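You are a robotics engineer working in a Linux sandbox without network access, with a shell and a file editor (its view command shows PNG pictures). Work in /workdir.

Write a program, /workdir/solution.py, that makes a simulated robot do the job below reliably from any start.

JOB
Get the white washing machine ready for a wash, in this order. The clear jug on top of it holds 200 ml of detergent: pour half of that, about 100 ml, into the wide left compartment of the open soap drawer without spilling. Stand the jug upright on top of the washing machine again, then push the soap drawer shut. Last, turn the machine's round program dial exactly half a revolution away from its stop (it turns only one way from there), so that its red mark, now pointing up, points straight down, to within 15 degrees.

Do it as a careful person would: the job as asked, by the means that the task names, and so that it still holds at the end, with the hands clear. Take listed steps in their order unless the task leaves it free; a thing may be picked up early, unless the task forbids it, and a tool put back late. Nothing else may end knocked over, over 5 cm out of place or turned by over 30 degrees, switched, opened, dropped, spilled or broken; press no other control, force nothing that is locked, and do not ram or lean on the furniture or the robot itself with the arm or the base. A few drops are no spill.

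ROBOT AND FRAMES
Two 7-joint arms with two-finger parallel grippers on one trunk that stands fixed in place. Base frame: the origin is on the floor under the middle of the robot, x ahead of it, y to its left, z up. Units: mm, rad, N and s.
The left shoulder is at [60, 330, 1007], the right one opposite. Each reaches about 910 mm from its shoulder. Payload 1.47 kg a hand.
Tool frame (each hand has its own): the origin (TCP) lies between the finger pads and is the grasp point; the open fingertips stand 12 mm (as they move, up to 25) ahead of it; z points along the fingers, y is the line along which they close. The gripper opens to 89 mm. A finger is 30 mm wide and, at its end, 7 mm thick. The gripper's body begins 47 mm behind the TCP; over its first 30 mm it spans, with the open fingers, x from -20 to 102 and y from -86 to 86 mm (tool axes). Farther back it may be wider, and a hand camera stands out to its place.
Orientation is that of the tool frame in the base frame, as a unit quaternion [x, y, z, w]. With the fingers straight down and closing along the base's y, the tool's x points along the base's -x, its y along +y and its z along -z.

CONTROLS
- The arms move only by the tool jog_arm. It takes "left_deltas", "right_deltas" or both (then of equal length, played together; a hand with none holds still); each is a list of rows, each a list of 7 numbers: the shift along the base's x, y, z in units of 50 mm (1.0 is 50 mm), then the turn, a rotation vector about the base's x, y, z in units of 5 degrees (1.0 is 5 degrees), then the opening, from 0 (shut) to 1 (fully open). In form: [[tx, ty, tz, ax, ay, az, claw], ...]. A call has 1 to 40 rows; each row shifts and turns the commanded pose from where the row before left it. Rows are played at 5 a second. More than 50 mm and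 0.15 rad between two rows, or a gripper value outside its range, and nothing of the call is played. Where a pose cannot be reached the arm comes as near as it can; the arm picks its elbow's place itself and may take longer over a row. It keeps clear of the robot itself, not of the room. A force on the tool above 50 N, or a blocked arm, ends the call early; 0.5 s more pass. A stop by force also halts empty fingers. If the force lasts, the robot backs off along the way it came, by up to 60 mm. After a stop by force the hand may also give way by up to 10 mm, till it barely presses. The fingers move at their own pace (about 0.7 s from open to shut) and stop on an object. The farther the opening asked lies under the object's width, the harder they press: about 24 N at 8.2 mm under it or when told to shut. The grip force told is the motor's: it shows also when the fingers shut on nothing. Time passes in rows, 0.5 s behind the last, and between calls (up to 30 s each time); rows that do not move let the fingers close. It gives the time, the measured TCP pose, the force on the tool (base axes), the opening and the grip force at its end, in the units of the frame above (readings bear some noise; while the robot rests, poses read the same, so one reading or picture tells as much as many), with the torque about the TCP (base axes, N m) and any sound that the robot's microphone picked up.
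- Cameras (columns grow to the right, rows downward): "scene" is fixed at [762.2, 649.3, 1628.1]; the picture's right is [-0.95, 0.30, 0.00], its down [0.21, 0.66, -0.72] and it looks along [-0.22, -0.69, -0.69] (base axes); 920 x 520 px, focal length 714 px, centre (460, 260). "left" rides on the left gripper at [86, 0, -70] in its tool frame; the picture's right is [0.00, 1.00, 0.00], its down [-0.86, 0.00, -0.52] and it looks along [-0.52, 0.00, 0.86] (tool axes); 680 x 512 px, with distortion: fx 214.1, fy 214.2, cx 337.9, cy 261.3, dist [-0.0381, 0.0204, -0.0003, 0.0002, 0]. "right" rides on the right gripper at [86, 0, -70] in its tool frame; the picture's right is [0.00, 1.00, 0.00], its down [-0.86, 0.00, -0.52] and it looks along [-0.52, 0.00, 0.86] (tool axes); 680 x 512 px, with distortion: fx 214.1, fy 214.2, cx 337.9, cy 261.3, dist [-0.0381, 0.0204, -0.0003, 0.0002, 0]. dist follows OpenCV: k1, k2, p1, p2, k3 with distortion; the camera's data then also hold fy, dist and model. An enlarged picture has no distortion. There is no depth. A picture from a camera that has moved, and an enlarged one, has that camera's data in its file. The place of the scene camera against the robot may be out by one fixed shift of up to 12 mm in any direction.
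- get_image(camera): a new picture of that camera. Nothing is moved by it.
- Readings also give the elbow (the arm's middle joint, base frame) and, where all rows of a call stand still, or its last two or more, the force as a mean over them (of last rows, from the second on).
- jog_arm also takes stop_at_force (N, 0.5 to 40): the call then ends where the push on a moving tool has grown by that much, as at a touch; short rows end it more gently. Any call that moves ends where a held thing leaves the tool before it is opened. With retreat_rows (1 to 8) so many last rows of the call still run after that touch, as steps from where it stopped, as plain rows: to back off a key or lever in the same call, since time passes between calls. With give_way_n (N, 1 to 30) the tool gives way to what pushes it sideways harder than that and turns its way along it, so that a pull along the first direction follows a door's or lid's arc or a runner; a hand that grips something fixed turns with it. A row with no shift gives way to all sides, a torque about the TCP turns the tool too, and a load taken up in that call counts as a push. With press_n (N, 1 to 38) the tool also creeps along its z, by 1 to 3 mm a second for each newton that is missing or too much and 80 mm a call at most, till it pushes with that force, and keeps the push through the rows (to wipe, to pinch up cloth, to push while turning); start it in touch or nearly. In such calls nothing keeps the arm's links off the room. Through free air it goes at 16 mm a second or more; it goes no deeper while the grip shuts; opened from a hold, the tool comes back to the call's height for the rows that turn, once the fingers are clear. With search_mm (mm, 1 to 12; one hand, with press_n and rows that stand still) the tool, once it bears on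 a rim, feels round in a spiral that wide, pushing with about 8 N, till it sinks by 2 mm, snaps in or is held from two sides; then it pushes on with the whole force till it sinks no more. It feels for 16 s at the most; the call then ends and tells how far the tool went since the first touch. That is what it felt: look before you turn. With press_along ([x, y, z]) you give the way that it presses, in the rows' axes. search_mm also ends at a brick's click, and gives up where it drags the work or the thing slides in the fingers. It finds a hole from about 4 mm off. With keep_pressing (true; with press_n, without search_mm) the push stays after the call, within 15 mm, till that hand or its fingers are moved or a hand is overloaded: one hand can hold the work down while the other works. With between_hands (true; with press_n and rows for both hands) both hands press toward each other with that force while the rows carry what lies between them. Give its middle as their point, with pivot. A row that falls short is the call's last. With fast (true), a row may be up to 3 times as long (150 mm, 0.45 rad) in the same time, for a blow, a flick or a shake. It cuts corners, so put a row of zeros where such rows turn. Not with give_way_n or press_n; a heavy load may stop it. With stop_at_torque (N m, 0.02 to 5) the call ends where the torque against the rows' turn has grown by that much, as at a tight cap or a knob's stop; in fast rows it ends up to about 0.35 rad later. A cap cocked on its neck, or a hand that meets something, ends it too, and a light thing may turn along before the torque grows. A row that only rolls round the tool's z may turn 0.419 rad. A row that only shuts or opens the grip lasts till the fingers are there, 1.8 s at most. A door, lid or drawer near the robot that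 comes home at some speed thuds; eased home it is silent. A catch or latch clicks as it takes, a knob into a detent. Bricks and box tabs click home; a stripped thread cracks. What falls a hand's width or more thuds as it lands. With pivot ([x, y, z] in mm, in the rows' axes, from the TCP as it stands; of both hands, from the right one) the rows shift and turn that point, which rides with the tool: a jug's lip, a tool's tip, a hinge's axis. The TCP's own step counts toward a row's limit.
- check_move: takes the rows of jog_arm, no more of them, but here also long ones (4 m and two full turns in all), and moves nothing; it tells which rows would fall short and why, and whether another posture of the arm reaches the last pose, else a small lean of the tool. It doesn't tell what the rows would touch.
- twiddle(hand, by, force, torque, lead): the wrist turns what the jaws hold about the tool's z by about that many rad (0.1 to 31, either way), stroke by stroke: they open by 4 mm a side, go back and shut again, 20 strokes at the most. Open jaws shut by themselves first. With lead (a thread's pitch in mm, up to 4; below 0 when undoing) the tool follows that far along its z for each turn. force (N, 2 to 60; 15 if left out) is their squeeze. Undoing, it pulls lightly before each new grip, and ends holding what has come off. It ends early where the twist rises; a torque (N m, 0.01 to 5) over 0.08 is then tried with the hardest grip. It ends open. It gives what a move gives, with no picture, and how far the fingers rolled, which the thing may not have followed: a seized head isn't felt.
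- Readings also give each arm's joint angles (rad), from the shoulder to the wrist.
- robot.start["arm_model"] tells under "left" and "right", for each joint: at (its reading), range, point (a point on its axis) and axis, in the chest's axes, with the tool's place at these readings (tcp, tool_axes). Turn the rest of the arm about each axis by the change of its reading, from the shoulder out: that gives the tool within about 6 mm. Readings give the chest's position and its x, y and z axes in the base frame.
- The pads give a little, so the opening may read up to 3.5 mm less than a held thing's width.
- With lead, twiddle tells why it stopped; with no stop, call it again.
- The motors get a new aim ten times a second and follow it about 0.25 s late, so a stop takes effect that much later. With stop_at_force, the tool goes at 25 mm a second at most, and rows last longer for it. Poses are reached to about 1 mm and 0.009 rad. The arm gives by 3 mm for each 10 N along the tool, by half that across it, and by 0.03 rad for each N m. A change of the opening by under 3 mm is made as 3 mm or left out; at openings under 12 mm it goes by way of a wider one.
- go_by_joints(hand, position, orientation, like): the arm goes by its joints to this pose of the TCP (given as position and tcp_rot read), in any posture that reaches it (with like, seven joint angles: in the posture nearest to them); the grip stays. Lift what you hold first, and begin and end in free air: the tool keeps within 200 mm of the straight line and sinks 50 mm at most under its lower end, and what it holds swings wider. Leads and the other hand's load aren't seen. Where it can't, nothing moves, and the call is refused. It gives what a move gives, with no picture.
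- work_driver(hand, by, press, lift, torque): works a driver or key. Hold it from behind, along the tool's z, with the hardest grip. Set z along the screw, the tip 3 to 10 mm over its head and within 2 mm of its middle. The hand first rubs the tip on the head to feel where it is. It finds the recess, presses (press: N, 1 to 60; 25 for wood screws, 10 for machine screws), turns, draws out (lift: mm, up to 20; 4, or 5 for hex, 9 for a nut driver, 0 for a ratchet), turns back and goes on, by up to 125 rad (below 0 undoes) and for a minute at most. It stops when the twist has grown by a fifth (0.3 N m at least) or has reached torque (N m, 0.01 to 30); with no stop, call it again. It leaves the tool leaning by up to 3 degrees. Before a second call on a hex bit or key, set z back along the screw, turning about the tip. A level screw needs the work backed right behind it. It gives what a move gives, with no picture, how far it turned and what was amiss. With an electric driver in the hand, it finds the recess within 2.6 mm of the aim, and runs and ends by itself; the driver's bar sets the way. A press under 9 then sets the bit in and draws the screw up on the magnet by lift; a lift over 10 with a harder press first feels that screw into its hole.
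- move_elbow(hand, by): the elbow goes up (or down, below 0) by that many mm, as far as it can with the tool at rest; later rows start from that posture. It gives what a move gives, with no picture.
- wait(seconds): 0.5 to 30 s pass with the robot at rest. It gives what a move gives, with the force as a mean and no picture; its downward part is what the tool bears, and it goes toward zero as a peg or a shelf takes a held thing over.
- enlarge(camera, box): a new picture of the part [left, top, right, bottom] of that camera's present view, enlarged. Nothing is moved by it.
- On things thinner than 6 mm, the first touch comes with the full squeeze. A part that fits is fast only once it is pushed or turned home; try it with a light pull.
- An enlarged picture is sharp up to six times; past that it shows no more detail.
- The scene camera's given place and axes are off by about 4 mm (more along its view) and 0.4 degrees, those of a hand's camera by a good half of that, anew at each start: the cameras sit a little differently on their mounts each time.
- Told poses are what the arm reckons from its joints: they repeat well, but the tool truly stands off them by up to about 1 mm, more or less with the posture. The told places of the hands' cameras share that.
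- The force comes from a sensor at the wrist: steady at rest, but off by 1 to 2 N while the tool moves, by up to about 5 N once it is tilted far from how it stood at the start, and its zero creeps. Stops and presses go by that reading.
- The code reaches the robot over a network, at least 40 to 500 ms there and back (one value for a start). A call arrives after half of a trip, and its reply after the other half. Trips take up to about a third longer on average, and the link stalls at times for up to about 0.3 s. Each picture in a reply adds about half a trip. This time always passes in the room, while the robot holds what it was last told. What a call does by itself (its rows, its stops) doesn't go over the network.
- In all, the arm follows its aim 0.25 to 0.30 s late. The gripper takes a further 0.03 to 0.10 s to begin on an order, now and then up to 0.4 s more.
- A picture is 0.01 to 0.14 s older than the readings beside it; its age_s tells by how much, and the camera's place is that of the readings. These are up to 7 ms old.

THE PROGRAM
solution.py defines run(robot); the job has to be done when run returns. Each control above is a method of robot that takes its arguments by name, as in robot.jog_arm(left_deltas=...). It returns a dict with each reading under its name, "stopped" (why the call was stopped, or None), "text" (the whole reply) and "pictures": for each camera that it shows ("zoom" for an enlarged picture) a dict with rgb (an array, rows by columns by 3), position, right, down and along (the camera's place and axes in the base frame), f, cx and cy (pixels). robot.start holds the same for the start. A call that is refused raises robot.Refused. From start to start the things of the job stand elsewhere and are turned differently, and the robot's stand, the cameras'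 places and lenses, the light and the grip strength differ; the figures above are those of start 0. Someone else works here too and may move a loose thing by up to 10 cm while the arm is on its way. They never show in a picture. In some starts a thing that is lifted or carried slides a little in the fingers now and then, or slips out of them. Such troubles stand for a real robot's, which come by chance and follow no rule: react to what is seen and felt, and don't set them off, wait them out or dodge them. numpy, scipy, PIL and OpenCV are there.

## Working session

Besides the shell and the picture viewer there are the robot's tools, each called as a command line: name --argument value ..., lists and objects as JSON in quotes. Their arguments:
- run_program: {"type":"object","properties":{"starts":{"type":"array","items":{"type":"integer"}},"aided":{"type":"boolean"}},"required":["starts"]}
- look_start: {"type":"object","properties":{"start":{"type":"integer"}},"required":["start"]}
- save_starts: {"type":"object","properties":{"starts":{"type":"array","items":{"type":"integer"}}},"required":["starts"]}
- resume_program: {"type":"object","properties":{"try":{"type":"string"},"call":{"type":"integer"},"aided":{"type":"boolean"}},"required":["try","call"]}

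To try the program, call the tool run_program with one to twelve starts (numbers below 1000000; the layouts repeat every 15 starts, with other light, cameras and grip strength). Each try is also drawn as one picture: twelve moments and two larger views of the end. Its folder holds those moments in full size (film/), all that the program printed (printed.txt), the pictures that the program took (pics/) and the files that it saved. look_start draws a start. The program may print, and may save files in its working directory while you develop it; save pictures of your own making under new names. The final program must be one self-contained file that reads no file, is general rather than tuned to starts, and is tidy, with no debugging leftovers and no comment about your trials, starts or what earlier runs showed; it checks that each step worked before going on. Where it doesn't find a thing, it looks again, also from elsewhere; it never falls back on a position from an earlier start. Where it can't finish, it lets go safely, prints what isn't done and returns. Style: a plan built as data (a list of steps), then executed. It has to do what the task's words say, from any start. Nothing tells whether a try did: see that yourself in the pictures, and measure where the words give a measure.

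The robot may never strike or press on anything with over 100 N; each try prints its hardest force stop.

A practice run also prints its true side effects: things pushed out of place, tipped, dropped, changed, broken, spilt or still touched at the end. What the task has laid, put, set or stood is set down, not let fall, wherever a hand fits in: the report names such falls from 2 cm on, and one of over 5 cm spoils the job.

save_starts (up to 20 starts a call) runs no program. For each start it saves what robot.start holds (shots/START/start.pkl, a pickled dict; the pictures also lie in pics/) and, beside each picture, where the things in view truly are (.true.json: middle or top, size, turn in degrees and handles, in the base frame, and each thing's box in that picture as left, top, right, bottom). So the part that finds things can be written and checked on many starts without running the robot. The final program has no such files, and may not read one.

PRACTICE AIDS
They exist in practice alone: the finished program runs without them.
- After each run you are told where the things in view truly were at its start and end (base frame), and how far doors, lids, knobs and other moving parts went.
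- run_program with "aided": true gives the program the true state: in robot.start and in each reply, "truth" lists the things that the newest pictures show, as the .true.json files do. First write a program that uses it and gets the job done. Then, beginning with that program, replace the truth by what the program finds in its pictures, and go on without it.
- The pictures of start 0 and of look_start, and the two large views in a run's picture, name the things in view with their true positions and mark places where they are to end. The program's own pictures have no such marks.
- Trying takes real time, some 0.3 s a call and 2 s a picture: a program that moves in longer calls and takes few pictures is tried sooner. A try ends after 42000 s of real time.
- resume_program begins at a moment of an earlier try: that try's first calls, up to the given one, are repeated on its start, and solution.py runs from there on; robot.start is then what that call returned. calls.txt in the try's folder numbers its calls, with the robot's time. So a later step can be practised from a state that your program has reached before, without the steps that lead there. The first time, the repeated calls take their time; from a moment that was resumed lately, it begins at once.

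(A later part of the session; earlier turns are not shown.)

```bash
cd /workdir; wc -l src/*.py; cat src/f_job.py
```

```text
  140 src/a_head.py
  204 src/b_arm.py
  160 src/c_paths.py
   87 src/d_view.py
  327 src/e_find.py
  464 src/f_job.py
 1382 total


# ---------------------------------------------------------------------------------------- job

# Places to look over the machine from: x, y to the arm's side, z, heading toward the middle, pitch.
LOOKOUTS = ((330, 170, 1180, 15, 62), (300, 230, 1200, 22, 72), (350, 150, 1200, 5, 55))
JUG_OPENING, DIAL_OPENING = 0.4, 0.85
# The level of 200 ml in the jug, and how far the jug sags in the fingers.
FULL_LEVEL, SAG = 38.0, 0.6
# What the jug keeps when tipped this far and rocked, and how much more runs out for each further degree.
KEPT_ML, KEPT_TILT, ML_PER_DEGREE = 100.0, 80.0, 12.5
# The first pour aims so far short of the dose; a dose that lacks less than the second figure is enough.
AIM_SHORT_ML, NEAR_ENOUGH_ML = 21.0, 8.0


class Job:
    """The steps of the job, and what has been seen and is held."""

    def __init__(self, robot):
        self.robot = robot
        self.arms = left, right = Arm(robot, "left"), Arm(robot, "right")
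        left.other, right.other = right, left
        self.eyes = Eyes(robot, {arm.name: arm for arm in self.arms})
        self.room, self.jug, self.level, self.dosed = None, None, FULL_LEVEL, False
        self.holder, self.grip, self.pour, self.tilt = None, None, None, 0.0

    # Getting about

    def begin(self, ways, room, arms=None, least=-np.inf, tries=40):
        """Swing the best placed arm to the start of the best way; returns (arm, way), or two Nones."""
        open_ways = {arm: list(ways) for arm in arms or self.arms}
        for _ in range(4):
            offers = [(arm.best_start(own, room, tries), arm) for arm, own in open_ways.items() if own]
            offers = [(*offer, arm) for offer, arm in offers if offer and offer[0] > least]
            if not offers:
                break
            _, way, posture, arm = max(offers, key=lambda offer: offer[0])
            if arm.swing(way.stops[0], posture) and arm.can_follow(way.stops, room):
                return arm, way
            open_ways[arm] = [other for other in open_ways[arm] if other is not way]
            if len(way.stops) > 1:
                self.go(arm, parking(arm.side))
        return None, None

    def go(self, arm, pose):
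        """Bring an empty hand to a pose in the free air."""
        if self.room is None or arm.can_follow([pose], self.room):
            arm.move(pose)
        else:
            self.begin([Way([pose])], self.room, [arm], tries=200)
            if apart(arm.pose, pose)[0] > 20:
                raise Unfinished(f"the {arm.name} arm finds no way through the free air")

    def park(self):
        for arm in self.arms:
            if apart(arm.pose, parking(arm.side))[0] > 20:
                self.go(arm, parking(arm.side))

    def clear_hands(self):
        """Open each low hand a little and draw it back along its fingers into the free air."""
        for arm in self.arms:
            if arm.pose[2, 3] < 1120 and self.room is not None:
                arm.set_opening(max(arm.opening, JUG_OPENING, min(1.0, (arm.gap + 25) / 89)))
                arm.play(route([arm.goal, arm.goal @ shift(z=-70)], 15, 7))
                arm.goal = arm.pose
                arm.move(gate(self.room, arm.pose), mm=15)

    def lookouts(self):
        """Take both hands from one lookout to the next, and yield their pictures from each."""
        for x, y, z, heading, pitch in LOOKOUTS:
            for arm in self.arms:
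                self.go(arm, shift(x, arm.side * y, z) @ aim(-arm.side * heading, pitch, 180))
            yield {arm.name: self.eyes.whole(arm.name) for arm in self.arms}

    # Finding

    def find_machine(self):
        for views in self.lookouts():
            rough = spot_drawer(list(views.values()))
            front = apply(shift(*rough[:2]) @ turn(Z, rough[2]), corners((-40, -45, 740), (200, 315, TOP_Z)))
            fits = [fit_machine(self.eyes.close_up(camera, front), rough) for camera in views]
            found = np.array([fit for fit, drawer, body in fits if drawer > 0.52 and body > 0.2])
            if len(found) == len(views) and np.ptp(found, axis=0).max() < 18:
                x, y, yaw, slide = found.mean(0)
                self.room = Room(shift(x, y) @ turn(Z, yaw), slide)
                return
        raise Unfinished("the washing machine's open drawer was not seen")

    def see_jug(self, cameras, place):
        """The standing jug's pose from close-ups round a rough place, or None."""
        box = place + corners((-120, -120, -15), (120, 120, 170))
        fits = {camera: fit_jug(self.eyes.close_up(camera, box), place, self.level) for camera in cameras}
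        fits = {camera: fit for camera, fit in fits.items() if fit.quality > 0.4}
        if len(fits) < 2:
            return None
        handles = np.mean([fit.handles for fit in fits.values()], 0)
        place = np.mean([fit.place for camera, fit in fits.items() if camera != "scene"], 0)
        return shift(*place, TOP_Z) @ turn(Z, YAWS[handles.argmax()]) if handles.max() > 0.3 else None

    def still_there(self, arm, leeway):
        """Look at the jug from a hand that is near it; returns whether it stands about where it did."""
        seen, quality = refit_jug(self.eyes.close_up(arm.name, round_jug(self.jug, 25)), self.jug, self.level)
        if quality < 0.35 or max(apart(seen, self.jug)) > leeway:
            return False
        self.jug = seen
        return True

    def find_jug(self):
        for views in self.lookouts():
            place = spot_jug(list(views.values()), self.room.machine)
            self.jug = self.see_jug([*views, "scene"], place)
            if self.jug is not None:
                self.park()
                views["scene"] = self.eyes.whole("scene")
                self.room.things = find_things(views.values(), self.room.machine, self.jug)
                return
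        raise Unfinished("the jug was not seen standing on the machine")

    # The jug

    def take_hold(self, arm, grip, way_to, widths):
        """Close in on the jug, looking from each stop, and grip it; backs out if it has moved or isn't felt."""
        arm.opening, trail = JUG_OPENING, [arm.goal]
        for index in range(len(way_to(grip))):
            arm.move(way_to(self.jug @ grip)[index], mm=15 if index else 35)
            trail.append(arm.goal)
            if not self.still_there(arm, 12 if index else 25):
                break
        else:
            trail.append(way_to(self.jug @ grip)[-1])
            arm.move(trail[-1], self.jug @ grip, mm=10)
            arm.set_opening(0.0)
            if widths[0] < arm.gap < widths[1]:
                self.holder, self.grip = arm, grip
                return True
            arm.set_opening(JUG_OPENING)
        arm.move(*reversed(trail), mm=20)
        return False

    def carry(self, poses):
        """Take the held jug through these poses of its own."""
        arm = self.holder
        try:
            arm.follow([pose @ self.grip for pose in poses])
        finally:
            if arm.gap < 1.5:
                self.holder = None
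                raise Slipped("the jug slipped out of the fingers")

    def held_jug(self):
        return self.holder.pose @ np.linalg.inv(self.grip)

    def set_down(self, place):
        """Lower the held jug till the top takes its weight, and open the fingers."""
        arm = self.holder
        height = np.clip(self.held_jug()[2, 3] - TOP_Z, 10, 22)
        self.carry(route([self.held_jug(), shift(z=height) @ place], 6, 3))
        touched = arm.play(route([arm.goal, shift(z=-12) @ place @ self.grip], 2, 2), stop_at_force=3.0)
        if not touched:
            raise Unfinished("the machine's top was not felt under the jug")
        self.jug = shift(*self.held_jug()[:2, 3], TOP_Z) @ turn(Z, yaw_of(self.held_jug()))
        arm.set_opening(JUG_OPENING)
        self.holder = None

    def turn_jug(self):
        """Stand the jug with its handle to one side, where a hand can take it; False if no arm can."""
        arm, way = self.begin(turning_ways(self.room, self.jug), self.room)
        if arm is None:
            return False
        pinch, new = way.detail
        if self.take_hold(arm, pinch, to_rim, (2, 14)):
            self.carry(route([self.jug, shift(z=10) @ self.jug, shift(z=10) @ new], 8, 4))
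            self.set_down(new)
            arm.move(*to_rim(arm.goal), mm=10)
            arm.move(way.stops[-1])
        return True

    def fetch_jug(self, least):
        """Bring the jug over the drawer by its handle, or turn it if that is hard; returns whether it is there."""
        ways = pouring_ways(self.room, self.jug)
        arm, way = self.begin(ways, self.room, least=least)
        if arm is None:
            if self.turn_jug():
                return False
            arm, way = self.begin(ways, self.room)
        if arm is None:
            raise Unfinished("no arm reaches the jug")
        grip, self.pour = way.detail
        if not self.take_hold(arm, grip, to_handle, (7, 16)):
            return False
        raised = lifted(self.room, self.jug, self.pour.at(0))
        self.carry(route([self.jug, raised], 8, 3) + route([raised, self.pour.at(0)], 15, 4))
        return True

    def take_jug(self):
        for attempt in range(6):
            try:
                if self.fetch_jug(0.15 if attempt < 3 else -np.inf):
                    return
            except Slipped:
                self.clear_hands()
            self.park()
            self.find_jug()
        raise Unfinished("the jug's handle could not be gripped")

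    def tip_to(self, tilt):
        """Tip the jug about its lip, slowly where the detergent runs."""
        bounds = (0, 58, DRY_TILT, LAST_TILT)
        stretches = list(zip(bounds, bounds[1:], (2.5, 1.2, 0.5)))
        poses = []
        for low, high, step in stretches if tilt > self.tilt else stretches[::-1]:
            first, last = np.clip((self.tilt, tilt), low, high)
            if first != last:
                poses += self.pour.between(first, last, step if tilt > self.tilt else max(step, 1.2))
        try:
            self.carry(poses)
            self.tilt = tilt
        except Unfinished:
            self.tilt = tilt_of(self.held_jug()) if self.holder else 0.0
            raise

    def drain(self, tilt):
        """Tip the jug, rock it so that all that can run out at this tilt does, and right it again.

        A jug that has slid in the fingers on the way would tip too far, so it is righted and looked at first.
        """
        self.tip_to(DRY_TILT)
        for _ in range(2):
            if self.slide_in_hand() is None:
                break
            self.tip_to(0.0)
            self.follow_slide()
            self.tip_to(DRY_TILT)
        self.tip_to(tilt)
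        tipped = self.pour.at(tilt)
        rolled = rocked(tipped, self.grip)
        for stops in ((tipped, rolled), (rolled, tipped)):
            self.carry(route(stops, 10, 1.4))
            self.robot.wait(seconds=3)
        self.tip_to(0.0)

    def level_readings(self):
        """Yield fits of the held jug: the scene camera's, then the free hand's from one side after another."""
        jug, watcher = self.held_jug(), self.holder.other
        yield fit_level(self.eyes.close_up("scene", round_jug(jug, 15)), jug)
        ways = watching_ways(watcher, jug)
        for _ in range(3):
            _, way = self.begin(ways, self.room.beside(jug), [watcher], tries=20)
            if way is None:
                return
            watcher.move(way.stops[1])
            view = self.eyes.close_up(watcher.name, round_jug(jug, 15))
            watcher.move(way.stops[0])
            yield fit_level(view, jug)
            ways = [other for other in ways if other.detail != way.detail]

    def measure(self):
        """What is in the held jug in ml, read till two views agree."""
        fits = []
        for fit in filter(lambda fit: fit.quality > 0.5, self.level_readings()):
            if any(abs(fit.level - other.level) < 2 for other in fits):
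                fits = [fit]
                break
            fits.append(fit)
        if not fits:
            raise Unfinished("the level in the jug was not seen")
        self.level = max(fits, key=lambda fit: fit.quality).level
        return volume(self.level)

    def slide_in_hand(self):
        """The turn by which the jug has slid in the fingers, or None."""
        expected = self.held_jug()
        view = self.eyes.close_up(self.holder.name, round_jug(expected, 12))
        seen, quality = fit_jug_in_hand(view, expected, self.level)
        twist = np.linalg.inv(expected) @ seen @ turn(Y, SAG)
        twist[:3, 3] = 0
        return twist if quality > 0.27 and apart(np.eye(4), twist)[1] > 3.0 else None

    def follow_slide(self):
        """Look whether the upright jug has slid in the fingers; if so, take that for its grip and return True."""
        twist, bar = self.slide_in_hand(), shift(BAR_X, 0, GRIP_Z)
        if twist is not None:
            self.grip = bar @ np.linalg.inv(twist) @ np.linalg.inv(bar) @ self.grip
        return twist is not None

    def pour_dose(self):
        full = self.measure()
        self.follow_slide()
        by_rule = KEPT_TILT + (KEPT_ML - (full - DOSE_ML)) / ML_PER_DEGREE
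        tilt, left = by_rule - AIM_SHORT_ML / ML_PER_DEGREE, full
        for _ in range(5):
            self.drain(min(tilt, LAST_TILT))
            left = self.measure()
            slid, missing = self.follow_slide(), DOSE_ML - (full - left)
            if missing < NEAR_ENOUGH_ML:
                print(f"About {full - left:.0f} ml of {full:.0f} ml were poured.")
                return
            tilt += min((missing - 4) / ML_PER_DEGREE, 2.5)
            if slid:
                tilt = min(tilt, by_rule)
        raise Unfinished(f"only {full - left:.0f} ml came out of the jug")

    def put_jug_back(self):
        """Set the held jug down where it stood and draw the hand out of its handle."""
        arm = self.holder
        if self.tilt:
            self.tip_to(0.0)
        self.carry(route([self.held_jug(), lifted(self.room, self.jug, self.pour.at(0))], 15, 4))
        self.follow_slide()
        self.set_down(self.jug)
        high, near, before = to_handle(arm.goal)
        arm.move(before, near, mm=12)
        arm.move(high)

    def stand_jug(self):
        arm = self.holder
        try:
            self.put_jug_back()
            stands = self.still_there(arm, 25)
            arm.move(gate(self.room, arm.goal))
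        except Slipped:
            stands = False
            self.clear_hands()
        self.park()
        if not stands:
            self.find_jug()

    # The machine's front

    def shut_drawer(self):
        opened, shut = self.room, Room(self.room.machine, 0, self.room.things).beside(self.jug)
        arm, way = self.begin(pushing_ways(opened), shut)
        if arm is None:
            raise Unfinished("no arm reaches the drawer")
        _, look, start, flush, clear, away, out = way.stops
        front = apply(opened.machine, corners((-opened.slide - 40, 65, 740), (30, 315, TOP_Z)))
        arm.opening = 1.0
        arm.move(look)
        views = (self.eyes.close_up(camera, front) for camera in (arm.name, "scene"))
        self.dosed = self.dosed or any(detergent_in_drawer(view, opened) > 0.15 for view in views)
        if not self.dosed:
            raise Unfinished("no detergent is seen in the wide compartment")
        inward = opened.machine[:3, 0]
        for _ in range(2):
            arm.opening, arm.clicks = 0.0, 0
            arm.move(start)
            arm.play(route([start, shift(*-15 * inward) @ flush], 5, 2), stop_at_force=38.0)
            for force in (20.0, 38.0):
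                if not arm.clicks:
                    arm.play(route([arm.goal, shift(*20 * inward) @ flush], 2, 2), stop_at_force=force)
            arm.move(clear, mm=20)
            arm.opening = 1.0
            arm.move(away)
            if seen_slide(self.eyes.close_up(arm.name, front), opened.machine) < (15 if arm.clicks else 7):
                self.room = shut
                arm.move(out)
                self.park()
                return
        raise Unfinished("the drawer did not go home")

    def see_dial(self, arm, dial):
        """The dial's pose and where its mark points, or two Nones."""
        view = self.eyes.close_up(arm.name, apply(dial, corners((-DIAL_HEIGHT, -45, -45), (0, 45, 45))))
        seen, quality = fit_dial([view], dial)
        angle = mark_angle(view, seen) if quality > 0.55 else None
        return (None, None) if angle is None else (seen, angle)

    def twist_dial(self, arm, dial, first, last):
        """Grip the dial at one roll and turn it to another, shifting the hand to where it is not pushed aside."""
        arm.move(on_dial(dial, first))
        free = arm.force
        arm.set_opening(0.0)
        if not 44 < arm.gap < 58:
            arm.set_opening(DIAL_OPENING)
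            raise Unfinished("the dial was not felt between the fingers")
        for roll in np.linspace(first, last, int(np.ceil(abs(last - first) / 23)) + 1):
            push = dial[:3, :3].T @ (arm.force - free)
            dial = dial @ shift(0, *np.clip(0.1 * push[1:], -2.5, 2.5))
            if arm.play(route([arm.goal, on_dial(dial, roll)], 5, 4), stop_at_torque=0.7):
                break
        arm.set_opening(DIAL_OPENING)

    def turn_dial(self):
        dial = self.room.machine @ shift(0, DIAL_Y, DIAL_Z)
        arm, way = self.begin(dial_ways(self.room, dial), self.room, tries=100)
        if arm is None:
            raise Unfinished("no arm reaches the dial")
        resting, first = way.detail
        arm.opening = DIAL_OPENING
        for offset in ((0, 0, 0), (-40, 0, -30), (-40, 30, 10)):
            arm.move(shift(*offset) @ way.stops[1])
            seen, angle = self.see_dial(arm, dial)
            if seen is not None:
                break
        else:
            raise Unfinished("the dial was not seen")
        dial, direction = seen, 1
        above = shift(-10, 0, 75) @ on_dial(dial, resting)
        arm.move(above, on_dial(dial, resting), mm=10)
        for _ in range(6):
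            remaining = wrap(DIAL_GOAL - angle) if abs(angle) > 20 else direction * DIAL_GOAL
            if abs(remaining) < 5:
                arm.move(above, mm=15)
                arm.move(way.stops[0])
                return
            begin = first if remaining > 0 else first + 90
            self.twist_dial(arm, dial, begin, begin + np.clip(remaining, -90, 90))
            arm.move(on_dial(dial, resting))
            angle = self.see_dial(arm, dial)[1]
            if angle is None:
                arm.move(above, mm=15)
                angle = self.see_dial(arm, dial)[1]
                if angle is None:
                    raise Unfinished("the dial's red mark was not seen")
                arm.move(on_dial(dial, resting), mm=10)
            if abs(angle) < 20:
                direction = -direction
        raise Unfinished("the dial's red mark does not point down")

    # Working through the plan

    def let_go(self):
        """After a failed step: stand the jug back if it is held, and draw the hands back."""
        if self.holder is not None:
            self.put_jug_back()
        self.clear_hands()
        self.park()

    def attempt(self, step):
        """Do a step of the plan, letting go after each try that fails; returns whether it is done."""
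        for _ in range(step.tries):
            try:
                step.action(self)
                return True
            except (Unfinished, self.robot.Refused) as trouble:
                print(f"Could not {step.name}: {trouble}.")
            try:
                self.let_go()
            except (Unfinished, self.robot.Refused) as trouble:
                print(f"Could not clear the hands: {trouble}.")
                break
        return False


Step = collections.namedtuple("Step", "name action tries")
PLAN = [
    Step("find the washing machine", Job.find_machine, 1),
    Step("find the jug", Job.find_jug, 1),
    Step("bring the jug over the drawer", Job.take_jug, 2),
    Step("pour half of the detergent into the wide compartment", Job.pour_dose, 1),
    Step("stand the jug on the machine", Job.stand_jug, 1),
    Step("shut the soap drawer", Job.shut_drawer, 2),
    Step("turn the dial half a revolution", Job.turn_dial, 2),
    Step("move the hands clear", Job.park, 1),
]


def run(robot):
    job = Job(robot)
    for index, step in enumerate(PLAN):
        if not job.attempt(step):
            print("Not done: " + "; ".join(later.name for later in PLAN[index:]) + ".")
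            return
    print("The washing machine is ready.")
```

```bash
cd /workdir; cat src/a_head.py; cat /tmp/h.py; cat work/edit.py; cat work/build.sh
```

```text
"""Ready a washing machine: dose detergent, stand the jug back, shut the drawer, set the dial.

Lengths are in mm and angles in degrees (joint angles in rad). A pose is a 4 x 4 matrix.
Machine frame: origin on the floor under the middle of the front panel, x into the machine.
Jug frame: origin in the middle of its foot, z up its axis, x toward its handle.
"""
import collections
import functools
import itertools

import cv2
import numpy as np
from scipy.spatial.transform import Rotation

X, Y, Z = np.eye(3)

# The job.
DOSE_ML = 100.0
DIAL_GOAL = 180.0

# The make of the washing machine, in its own frame; the drawer's x counts from its panel's face.
TOP_Z, HALF_WIDTH, DEPTH = 850.0, 298.0, 550.0
TRAY_Z, TRAY_FRONT = 812.5, 21.0
TRAY_WALLS = (100.2, 142.2, 186.5, 272.8)
PANEL_Z, PANEL_THICK, PANEL_Y = 819.0, 18.0, (85.0, 295.0)
LEDGE_Z, LEDGE_OUT, LEDGE_Y = 766.0, 26.0, (130.0, 250.0)
DIAL_Y, DIAL_Z, DIAL_HEIGHT = 5.0, 776.0, 21.5

# The make of the jug, in its own frame.
JUG_HEIGHT, FOOT_RADIUS, RIM_RADIUS, JUG_WALL, JUG_FLOOR = 150.0, 45.2, 50.5, 3.0, 3.4
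BAR_X, BAR_RADIUS = 90.2, 5.8
HANDLE = np.array([(x, 0, z) for x, z in (
    (53, 130), (61, 129.2), (69, 128.2), (78, 127.5), (86.7, 123.7), (90, 115), (90.5, 106), (90, 97), (90, 88),
    (90.5, 79), (90, 70), (88.5, 62), (85, 53.8), (77.3, 49.2), (67.8, 46.6), (58.6, 43.5), (50.2, 41.2))])


class Unfinished(Exception):
    """A step could not be done or could not be confirmed."""


class Slipped(Unfinished):
    """The jug is no longer between the fingers."""


# ---------------------------------------------------------------------------------- geometry

def shift(x=0.0, y=0.0, z=0.0):
    pose = np.eye(4)
    pose[:3, 3] = x, y, z
    return pose


def turn(axis, degrees):
    pose = np.eye(4)
    pose[:3, :3] = Rotation.from_rotvec(np.radians(degrees) * np.asarray(axis)).as_matrix()
    return pose


def aim(heading, pitch, roll=0.0):
    """Tool orientation: fingers toward a heading, pitched down, camera on top at roll 0."""
    return turn(Z, heading) @ turn(Y, 90 + pitch) @ turn(Z, 180 + roll)


def apply(pose, points):
    return np.asarray(points, float) @ pose[:3, :3].T + pose[:3, 3]


def wrap(degrees):
    return (degrees + 180.0) % 360.0 - 180.0


def yaw_of(pose):
    return np.degrees(np.arctan2(pose[1, 0], pose[0, 0]))


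def tilt_of(pose):
    return np.degrees(np.arccos(np.clip(pose[2, 2], -1, 1)))


def rotation_between(a, b):
    return Rotation.from_matrix(b[:3, :3] @ a[:3, :3].T).as_rotvec()


def apart(a, b):
    """Distance and angle between two poses."""
    return np.linalg.norm(b[:3, 3] - a[:3, 3]), np.degrees(np.linalg.norm(rotation_between(a, b)))


def blend(a, b, shares):
    """Poses at these shares of the straight way from a to b."""
    shares = np.asarray(shares, float)[:, None]
    poses = np.tile(np.eye(4), (len(shares), 1, 1))
    poses[:, :3, :3] = Rotation.from_rotvec(shares * rotation_between(a, b)).as_matrix() @ a[:3, :3]
    poses[:, :3, 3] = a[:3, 3] + shares * (b[:3, 3] - a[:3, 3])
    return poses


def route(stops, mm, degrees):
    """Small steps through the stops, without the first stop."""
    poses = []
    for a, b in zip(stops, stops[1:]):
        distance, angle = apart(a, b)
        count = int(np.ceil(max(distance / mm, angle / degrees, 1)))
        poses.extend(blend(a, b, np.arange(1, count + 1) / count))
    return poses


def ring(radius, z, count=48):
    angles = np.linspace(0, 2 * np.pi, count, endpoint=False)
    return np.c_[radius * np.cos(angles), radius * np.sin(angles), np.full(count, z)]


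def jug_radius(z):
    return FOOT_RADIUS + (RIM_RADIUS - FOOT_RADIUS) * z / JUG_HEIGHT


JUG_SKIN = np.vstack([ring(jug_radius(z), z, 24) for z in np.linspace(0, JUG_HEIGHT, 31)])


def volume(level):
    """Millilitres in the jug when its axis is covered to this height."""
    low, high = jug_radius(JUG_FLOOR) - JUG_WALL, jug_radius(level) - JUG_WALL
    return np.pi * (level - JUG_FLOOR) * (low * low + low * high + high * high) / 3000


def corners(low, high):
    return np.array(list(itertools.product(*zip(low, high))), float)


def round_jug(jug, margin):
    """Corners of a box round the jug and its handle."""
    return apply(jug, corners(np.array([-RIM_RADIUS, -RIM_RADIUS, 0]) - margin,
                              np.array([BAR_X + BAR_RADIUS, RIM_RADIUS, JUG_HEIGHT]) + margin))


def box_distance(points, boxes):
    """Distance of each point from the nearest of the boxes, given as (low corner, high corner)."""
    points = points[..., None, :]
    outside = np.maximum(np.maximum(boxes[:, 0] - points, points - boxes[:, 1]), 0)
    return np.sqrt((outside ** 2).sum(-1).min(-1))
exec(open('/workdir/work/data.py').read())
from multiprocessing import Pool
SAG=0.6
def slid(grip, slides):
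    """batch of jug-frame moves"""
    moves=np.tile(np.eye(4),(len(slides),1,1))
    R=Rotation.from_rotvec(np.radians(slides[:,3:4])*grip[:3,1])*Rotation.from_rotvec(np.radians(slides[:,4:5])*Y)*Rotation.from_rotvec(np.radians(slides[:,5:6])*Z)
    moves[:,:3,:3]=R.as_matrix();moves[:,:3,3]=slides[:,:3]
    return shift(BAR_X,0,GRIP_Z)@moves@shift(-BAR_X,0,-GRIP_Z)
def fit2(view,expected,grip,level,k):
    up=tilt_of(expected)<20
    weights=np.array([0.46,0.28*up,0.14,0.12])
    def score(blur):
        def rated(at):
            vessel, detergent, handle, inner = jug_edges(view, expected@slid(grip,at-[0,0,0,0,SAG*up,0,0]), level + at[:, 6])
            above_fingers = handle.reshape(len(at), 2, -1, 2, 3)[:, :, :5].reshape(len(at), -1, 2, 3)
            parts = zip((vessel, detergent[:, SURFACE], above_fingers, inner), weights / weights.sum())
            strain = at ** 2 @ (k[0], k[0], k[0], 0, k[1], 0, 1e-3)
            return sum(weight * match([view], edges, blur) for edges, weight in parts) - strain
        return rated
    twists = np.arange(-13.5, 14, 1.5)
    candidates = grid((-2,0,2), (-2, 0, 2), (-4, -2, 0, 2), twists, [0], twists, [0])
    starts = candidates[np.argsort(-rate(score(1.2), candidates))[:6]]
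    found = [climb(score(0.6), at, (1, 1, 1, 1, 0.3, 1, 1), 8, 160) for at in starts]
    return climb(score(0.35), max(found, key=lambda one: one[1])[0], [0.4,0.4,0.4,0.4,0.2,0.4,0.4])
def one(r):
    out=[];G=None
    for v in shots(r,('follow_slide','slide_in_hand')):
        x=v.e['extra']
        if G is None: G=x['grip']
        T=tool(v)@np.linalg.inv(G)
        s,q=fit_jug_in_hand(v,T,x['level']);rv=np.degrees(Rotation.from_matrix((np.linalg.inv(T)@s)[:3,:3]).as_rotvec())
        o=f"  t{tilt_of(T):3.0f} free {rv.round(1)} q{q:.2f}"
        for k in ((3e-4,1e-2),(1e-3,3e-2)):
            at,q=fit2(v,T,G,x['level'],k);o+=f" | {at[3:6].round(1)} d{at[:3].round(0)} q{q:.2f}"
        out.append(o)
    return r+'\n'+'\n'.join(out)
for o in Pool(2).map(one,sorted(glob.glob('runs/025_*'))+['runs/023_start42','runs/023_start40','runs/022_start15','runs/023_start31']): print(o)
def sub(p,pairs):
    s=open(p).read()
    for a,b in pairs:
        assert s.count(a)==1,(p,a,s.count(a));s=s.replace(a,b)
    open(p,'w').write(s)
def cut(p,a,b,new):
    s=open(p).read();i=s.index(a);j=s.index(b,i);open(p,'w').write(s[:i]+new+s[j:])
J='src/f_job.py';F='src/e_find.py';P='src/c_paths.py';A='src/b_arm.py';H='src/a_head.py';V='src/d_view.py'
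#!/bin/bash
cd /workdir; cat src/{a_head,b_arm,c_paths,d_view,e_find,f_job}.py > solution.py
[ "$1" = dev ] && cat work/spy.py >> solution.py
python -c "import ast;ast.parse(open('solution.py').read())" && wc -l solution.py
```

```bash
cd /workdir; cat src/e_find.py
```

```text
# ----------------------------------------------------------------------------------- finding

YAWS = np.arange(-180, 180, 1.0)
# The detergent's edge pieces: round its surface, the far and the near part of that, along its floor and its flanks.
SURFACE, FAR, NEAR, FLOOR, FLANKS = np.r_[0:32], np.r_[0:6, 26:32], np.r_[10:22], np.r_[33:43], np.r_[44:50]
StandingJug = collections.namedtuple("StandingJug", "place level quality handles")
HeldJug = collections.namedtuple("HeldJug", "pose level quality")


def grid(*axes):
    return np.stack(np.meshgrid(*axes, indexing="ij"), -1).reshape(-1, len(axes)).astype(float)


def placements(x, y, z, yaw):
    """A batch of upright poses."""
    poses = np.tile(np.eye(4), (len(x), 1, 1))
    poses[:, :3, :3] = Rotation.from_rotvec(np.radians(yaw)[:, None] * Z).as_matrix()
    poses[:, 0, 3], poses[:, 1, 3], poses[:, 2, 3] = x, y, z
    return poses


def nudged(jug, nudges):
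    """A batch of the jug's poses, each shifted and turned a little about the middle of its handle."""
    moves = np.tile(np.eye(4), (len(nudges), 1, 1))
    moves[:, :3, :3] = Rotation.from_rotvec(np.radians(nudges[:, 3:6])).as_matrix()
    moves[:, :3, 3] = nudges[:, :3]
    return jug @ shift(BAR_X, 0, GRIP_Z) @ moves @ shift(-BAR_X, 0, -GRIP_Z)


def apply_each(poses, points):
    """The points (one set, or a set for each pose) as each of a batch of poses places them."""
    flat = points.reshape(len(points), -1, 3) @ poses[:, :3, :3].transpose(0, 2, 1) + poses[:, None, :3, 3]
    return flat.reshape(len(poses), *points.shape[1:])


def chain(points):
    """Edge pieces between the successive points of a line."""
    return np.stack([points[..., :-1, :], points[..., 1:, :]], -2)


def line(a, b, count):
    return chain(np.linspace(a, b, count + 1))


def rate(score, candidates):
    return np.concatenate([score(part) for part in np.array_split(candidates, len(candidates) // 2000 + 1)])


def climb(score, start, spread, rounds=9, count=240):
    """Seek the best score near a start by drawing ever closer clouds of candidates."""
    random, mean, cover = np.random.default_rng(0), np.array(start, float), np.diag(np.square(spread, dtype=float))
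    for _ in range(rounds):
        candidates = np.vstack([mean, random.multivariate_normal(mean, cover, count)])
        best = candidates[np.argsort(-score(candidates))[:count // 8]]
        cover = 0.75 * (best - mean).T @ (best - mean) / len(best) + 0.15 * cover
        mean = best.mean(0)
    return mean, score(mean[None])[0]


def match(views, edges, blur):
    """Mean match of batches of edges in the views, forgiving misses by about blur mm."""
    middle = edges[0].mean((0, 1))
    return np.mean([view.edge_match(edges, blur * view.pixels_per_mm(middle)).mean(1) for view in views], 0)


LEDGE_EDGES = np.concatenate([
    line((0, 133, LEDGE_Z), (0, 247, LEDGE_Z), 8), line((-LEDGE_OUT, 133, 765), (-LEDGE_OUT, 247, 765), 8),
    *(line((-LEDGE_OUT + 3, y, LEDGE_Z), (-3, y, LEDGE_Z), 5) for y in LEDGE_Y)])
TRAY_EDGES = np.concatenate([
    line((3, 92, 818), (3, 288, 818), 8), line((19, 92, 820), (19, 288, 820), 10),
    *(line((45, y + 0.5, 814), (135, y + 0.5, 814), 9) for y in TRAY_WALLS)])
DIAL_EDGES = chain(ring(21, 0, 32)[[*range(32), 0]][:, ::-1] + (-DIAL_HEIGHT, DIAL_Y, DIAL_Z))
BODY_EDGES = np.concatenate([line((-1, -120, 834), (-1, 280, 834), 20), DIAL_EDGES[::2]])


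def drawer_score(views, blur):
    edges = np.concatenate([LEDGE_EDGES, TRAY_EDGES])[None]
    return lambda at: match(views, apply_each(placements(at[:, 0], at[:, 1], 0, at[:, 2]), edges), blur)


def spot_drawer(views):
    """Rough (x, y, yaw) of the open drawer's face, sought all over the space before the robot."""
    candidates = grid(np.arange(250, 700, 6), np.arange(-420, 200, 6), np.arange(-15, 16, 5))
    scores = rate(drawer_score(views, 3.0), candidates)
    return max((climb(drawer_score(views, 2.0), candidates[index], (4, 4, 2), 5, 80)
                for index in np.argsort(-scores)[:12]), key=lambda found: found[1])[0]


def fit_machine(view, rough):
    """The machine's (x, y, yaw) and the drawer's slide from a close-up, and how well they match it."""
    at = climb(drawer_score([view], 2.5), rough, (6, 6, 1.5))[0]
    at, quality = climb(drawer_score([view], 0.8), at, (2, 2, 0.5))
    face, slides = shift(*at[:2]) @ turn(Z, at[2]), np.arange(100.0, 205)
    scores = match([view], apply(face, BODY_EDGES + slides[:, None, None, None] * X), 1.0)
    slide = slides[scores.argmax()]
    return np.array([*apply(face, slide * X)[:2], at[2], slide]), quality, scores.max()


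def top_shade(view, machine):
    """The colour of the machine's bare top in this view."""
    pixels = view.project(apply(machine, grid(np.arange(20, 300, 12), np.arange(-270, 280, 12), [TOP_Z])))
    shades = view.sample(view.shades, pixels[((pixels > 1) & (pixels < view.size - 2)).all(1)])
    shades = shades[shades.mean(1) >= np.percentile(shades.mean(1), 40)] if len(shades) > 20 else view.shades
    return np.median(shades.reshape(-1, 3), 0)


def colour_parts(shades):
    """Brightness, blue against red, and green against both."""
    red, green, blue = np.moveaxis(shades, -1, 0)
    return (red + green + blue) / 3, blue - red, green - (red + blue) / 2


def detergent_map(view, white):
    """How like the detergent, seen through the jug, each pixel is beside a white surface."""
    light, blue, green = colour_parts(cv2.GaussianBlur(view.shades, (0, 0), 1.0) - white)
    return np.exp(-((light + 0.85) / 0.35) ** 4 - ((blue - 0.2) / 0.16) ** 4 - ((green + 0.05) / 0.1) ** 4)


def arcs(radius, z, angles):
    radius, z, angles = np.broadcast_arrays(radius, z, angles)
    return np.stack([radius * np.cos(angles), radius * np.sin(angles), z], -1)


def jug_edges(view, poses, levels):
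    """The edges that a view shows of a batch of jugs: (vessel, detergent, handle, inner wall)."""
    eye = np.einsum("nji,nj->ni", poses[:, :3, :3], view.pose[:3, 3] - poses[:, :3, 3])
    toward = np.arctan2(eye[:, 1], eye[:, 0])[:, None]
    reach, full = np.hypot(eye[:, 0], eye[:, 1])[:, None], np.linspace(-np.pi, np.pi, 33)

    def graze(inset):
        return np.arccos(np.clip((jug_radius(eye[:, 2:]) - inset) / reach, -1, 1))

    def flanks(inset, heights):
        return [chain(arcs(jug_radius(heights) - inset, heights, toward + side * graze(inset))) for side in (1, -1)]

    def front(inset, z):
        return chain(arcs(jug_radius(z) - inset, z, toward + graze(inset) * np.linspace(-1, 1, 13)))

    surface = arcs(1.0, 0.0, toward + full)
    slope = -(surface * poses[:, None, 2, :3]).sum(-1) / poses[:, 2:3, 2]
    heights = levels[:, None] + slope * (jug_radius(levels[:, None]) - JUG_WALL)
    vessel = [chain(arcs(RIM_RADIUS, JUG_HEIGHT, toward + full)), front(0.0, 0.0),
              *flanks(0.0, np.linspace(5, 145, 15))]
    detergent = [chain(arcs(jug_radius(heights) - JUG_WALL, heights, toward + full)), front(JUG_WALL, JUG_FLOOR),
                 *flanks(JUG_WALL, JUG_FLOOR + (levels[:, None] - JUG_FLOOR) * np.linspace(0, 1, 4))]
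    across = np.cross(np.gradient(HANDLE, axis=0), HANDLE - eye[:, None])
    across *= BAR_RADIUS / np.linalg.norm(across, axis=-1, keepdims=True)
    handle = [chain(HANDLE + across), chain(HANDLE - across)]
    inner = [chain(arcs(RIM_RADIUS - JUG_WALL, JUG_HEIGHT, toward + full)), *flanks(JUG_WALL, np.linspace(45, 145, 11))]
    return [apply_each(poses, np.concatenate(part, 1)) for part in (vessel, detergent, handle, inner)]


def jug_score(view, poses, levels, blur, weights):
    parts = zip(jug_edges(view, poses, levels), weights)
    return sum(weight * match([view], edges, blur) for edges, weight in parts if weight) / sum(weights)


def spot_jug(views, machine):
    """Rough place of the jug's foot, sought all over the machine's top."""
    places = apply(machine, grid(np.arange(30, DEPTH - 30, 6), np.arange(30 - HALF_WIDTH, HALF_WIDTH - 30, 6), [TOP_Z]))
    inside = np.vstack([ring(radius, z, 8) for radius in (15, 34) for z in (10, 22)])
    scores = []
    for view in views:
        likeness = detergent_map(view, top_shade(view, machine))
        within, around = (view.sample(likeness, view.project(places[:, None] + points)).mean(1)
                          for points in (inside, ring(66, 0, 16)))
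        scores.append(within - around)
    return places[np.sum(scores, 0).argmax()]


def fit_jug(view, place, level):
    """The standing jug near a rough place, with how well its handle matches at each of the YAWS."""
    def score(blur):
        return lambda at: (jug_score(view, placements(*at.T[:3], np.zeros(len(at))), at[:, 3], blur, (1, 2, 0))
                           - 4e-4 * (at[:, 2] - TOP_Z) ** 2)

    at = climb(score(2.5), (*place[:2], TOP_Z, level), (9, 9, 2, 5), 8)[0]
    at = climb(score(1.0), at, (2, 2, 2, 2), 7)[0]
    at = climb(score(0.5), at, (0.7, 0.7, 0.7, 0.7), 7)[0]
    turned, levels = placements(*np.tile(at[:3], (len(YAWS), 1)).T, YAWS), np.full(len(YAWS), at[3])
    quality = jug_score(view, turned[:1], levels[:1], 0.8, (1, 1, 0))[0]
    return StandingJug(at[:2], at[3], quality, jug_score(view, turned, levels, 1.2, (0, 0, 1)))


def refit_jug(view, jug, level):
    """The standing jug near a known pose, handle and all: its pose, and how well it matches."""
    def score(blur):
        return lambda at: (jug_score(view, placements(*at.T[:4]), at[:, 4], blur, (1, 1, 0.7))
                           - 4e-4 * (at[:, 2] - TOP_Z) ** 2 - 2e-4 * (at[:, 4] - level) ** 2)

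    at = climb(score(2.5), (*jug[:3, 3], yaw_of(jug), level), (9, 9, 2, 3, 3), 8)[0]
    at = climb(score(1.0), at, [2] * 5, 7)[0]
    at = climb(score(0.5), at, [0.7] * 5, 7)[0]
    return shift(*at[:2], TOP_Z) @ turn(Z, at[3]), score(0.8)(at[None])[0]


def detergent_contrast(view, poses, levels):
    """How much darker and bluer the picture is just inside the detergent's outline than outside, from -1 to 1.

    At the top the change may come at the far edge of the surface or, where that mirrors, at its near edge.
    """
    middles, up = jug_edges(view, poses, levels)[1].mean(-2), poses[:, None, :3, 2]

    def step(part, inward):
        inside, outside = (view.project(middles[:, part] + mm * inward) for mm in (1.3, -1.3))
        return np.tanh((view.sample(view.inkiness, inside) - view.sample(view.inkiness, outside)) / 0.3).mean(1)

    across = (middles[:, FLANKS].mean(1, keepdims=True) - middles[:, FLANKS]) / FOOT_RADIUS
    return 0.4 * step(FLOOR, up) + 0.4 * np.maximum(step(FAR, -up), step(NEAR, -up)) + 0.2 * step(FLANKS, across)


def fit_level(view, expected):
    """A jug that hangs about as expected, seen from outside: its pose, its level, and how well they match.

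    The search goes by the middle of the surface (along and across the line of sight), the jug's lean
    and the depth at its near wall, so that the detergent stays put in the picture while the lean is sought.
    """
    middle = apply(expected, (0, 0, 25))
    sight = (middle - view.pose[:3, 3]) / np.linalg.norm(middle - view.pose[:3, 3])
    across = np.cross(sight, Z) / np.linalg.norm(np.cross(sight, Z))
    axes, near = np.array([sight, across, np.cross(across, sight)]), np.cross(across, Z)

    def jugs(at):
        poses = np.tile(np.eye(4), (len(at), 1, 1))
        poses[:, :3, :3] = Rotation.from_rotvec(np.radians(at[:, 3:5]) @ (across, near)).as_matrix()
        levels = np.clip(at[:, 5] - (FOOT_RADIUS - JUG_WALL) * poses[:, :3, 2] @ near, 5, 70)
        poses[:, :3, 3] = middle + at[:, :3] @ axes - levels[:, None] * poses[:, :3, 2]
        return poses, levels

    def score(blur, vessel, contrast):
        return lambda at: (jug_score(view, *jugs(at), blur, (vessel, 1, 0)) - 1e-4 * at[:, 0] ** 2
                           + (contrast and contrast * detergent_contrast(view, *jugs(at))))

    def refine(candidates, rough, fine, spread, count):
        starts = candidates[np.argsort(-rate(rough, candidates))[:count]]
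        return max((climb(fine, at, spread, 6, 120) for at in starts), key=lambda found: found[1])[0]

    at = refine(grid([0], np.arange(-21, 22, 3), np.arange(-30, 31, 2), [0], [0], np.arange(6, 52, 2)),
                score(1.5, 0, 1), score(0.8, 0, 1), (4, 1.5, 1, 1.5, 1.5, 1), 5)
    leans, fuller = np.arange(-12, 13, 1), np.arange(-12, 12.1, 0.5)[:, None] * np.r_[axes @ Z, 0, 0, 1]
    for _ in range(2):
        at = refine(np.vstack([at, grid(np.arange(-20, 21, 4), at[1:2], at[2:3], leans, leans, at[5:])]),
                    score(0.9, 2, 0), score(0.5, 1, 0), (2, 0.5, 0.5, 0.5, 0.5, 0.6), 7)
        at = refine(at + fuller, score(0.5, 0.5, 0.1), score(0.4, 1, 0.1), (1.5, 0.3, 0.3, 0.4, 0.4, 0.4), 4)
    at = climb(score(0.4, 1, 0), at, (1, 0.2, 0.2, 0.2, 0.2, 0.3))[0]
    poses, levels = jugs(at[None])
    return HeldJug(poses[0], levels[0], score(0.5, 1, 1)(at[None])[0] / 2)


def fit_jug_in_hand(view, expected, level):
    """The jug as the holding hand's camera sees it, slid in the fingers or not, and how well it matches."""
    weights = np.array([0.46, 0.28 * (tilt_of(expected) < 20), 0.14, 0.12])

    def score(blur):
        def rated(at):
            vessel, detergent, handle, inner = jug_edges(view, nudged(expected, at), level + at[:, 6])
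            above_fingers = handle.reshape(len(at), 2, -1, 2, 3)[:, :, :5].reshape(len(at), -1, 2, 3)
            parts = zip((vessel, detergent[:, SURFACE], above_fingers, inner), weights / weights.sum())
            strain = at ** 2 @ (3e-4, 3e-4, 3e-4, 0, 1e-3, 0, 1e-3)
            return sum(weight * match([view], edges, blur) for edges, weight in parts) - strain
        return rated

    twists = np.arange(-13.5, 14, 1.5)
    candidates = grid([0], (-2, 0, 2), (-4, -2, 0, 2), twists, np.arange(-4, 3, 1.5), twists, [0])
    starts = candidates[np.argsort(-rate(score(1.2), candidates))[:6]]
    found = [climb(score(0.6), at, (1, 1, 1, 1, 0.8, 1, 1), 8, 160) for at in starts]
    at, quality = climb(score(0.35), max(found, key=lambda one: one[1])[0], [0.4] * 7)
    return nudged(expected, at[None])[0], quality


def find_things(views, machine, jug):
    """Boxes in the machine frame to keep out of: the top behind the jug, and what stands on it farther front."""
    back = max(DEPTH / 2, apply(np.linalg.inv(machine), jug[:3, 3])[0] + RIM_RADIUS + 15)
    heights = TOP_Z + np.arange(8, 320, 12)
    cells = grid(np.arange(20, back, 10), np.arange(25 - HALF_WIDTH, HALF_WIDTH - 20, 10), heights)
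    filled = np.hypot(*(apply(machine, cells) - jug[:3, 3])[:, :2].T) > RIM_RADIUS + 30
    for view in views:
        light, blue, green = colour_parts(cv2.GaussianBlur(view.shades, (0, 0), 0.6) - top_shade(view, machine))
        bare = (light > -0.7) & (np.abs(blue) < 0.3) & (np.abs(green) < 0.2)
        margin = 1 + 2 * round(8 * view.pixels_per_mm(jug[:3, 3]))
        bare = cv2.erode(bare.astype(np.float32), np.ones((margin, margin)))
        filled &= view.sample(bare, view.project(apply(machine, cells))) < 0.5
    tall = 12 * np.cumprod(filled.reshape(-1, len(heights)), 1).sum(1)
    places, boxes = cells[::len(heights), :2], [[(back + 10, -HALF_WIDTH, 0), (DEPTH, HALF_WIDTH, TOP_Z + 310)]]
    for strip in np.arange(-HALF_WIDTH, HALF_WIDTH, 60):
        part = (places[:, 1] >= strip) & (places[:, 1] < strip + 60) & (tall > 12)
        if part.sum() >= 4:
            boxes.append([(*(places[part].min(0) - 5), 0), (*(places[part].max(0) + 5), TOP_Z + tall[part].max() - 20)])
    return boxes


def detergent_in_drawer(view, room):
    """The share of the wide compartment's floor that looks blue."""
    floor = grid(np.arange(50, 120, 5) - room.slide, np.linspace(TRAY_WALLS[2] + 12, TRAY_WALLS[3] - 12, 12), [750])
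    shades = view.sample(view.shades, view.project(apply(room.machine, floor))) - top_shade(view, room.machine)
    return np.mean(colour_parts(shades)[1] > 0.25)


def seen_slide(view, machine):
    """How far the drawer stands out, by the edges of its ledge."""
    slides = np.arange(-10.0, 200)
    return slides[match([view], apply(machine, LEDGE_EDGES - slides[:, None, None, None] * X), 1.5).argmax()]


def fit_dial(views, dial):
    """The dial's pose from close-ups of its round face, and how well it matches."""
    face = DIAL_EDGES - (0, DIAL_Y, DIAL_Z)

    def score(blur):
        return lambda at: match(views, apply(dial, face + at[:, None, None]), blur)

    offsets = grid(*[np.arange(-16, 17, 1.6)] * 3)
    at, quality = climb(score(0.3), offsets[rate(score(0.9), offsets).argmax()], (1, 1, 1))
    return dial @ shift(*at), quality


def mark_angle(view, dial):
    """Where the red mark points, clockwise from straight up, or None where it isn't seen."""
    angles, radii = np.radians(np.arange(0.0, 360.0))[:, None], np.linspace(12, 21, 7)
    points = arcs(radii, -DIAL_HEIGHT - 1.0, angles)[..., [2, 1, 0]] * (1, -1, 1)
    red, green, blue = np.moveaxis(view.sample(view.shades, view.project(apply(dial, points))), -1, 0)
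    redness = (red - (green + blue) / 2 > 0.6).mean(1)
    if redness.max() < 0.5:
        return None
    return np.degrees(np.angle((redness * np.exp(1j * angles[:, 0])).sum()))
```

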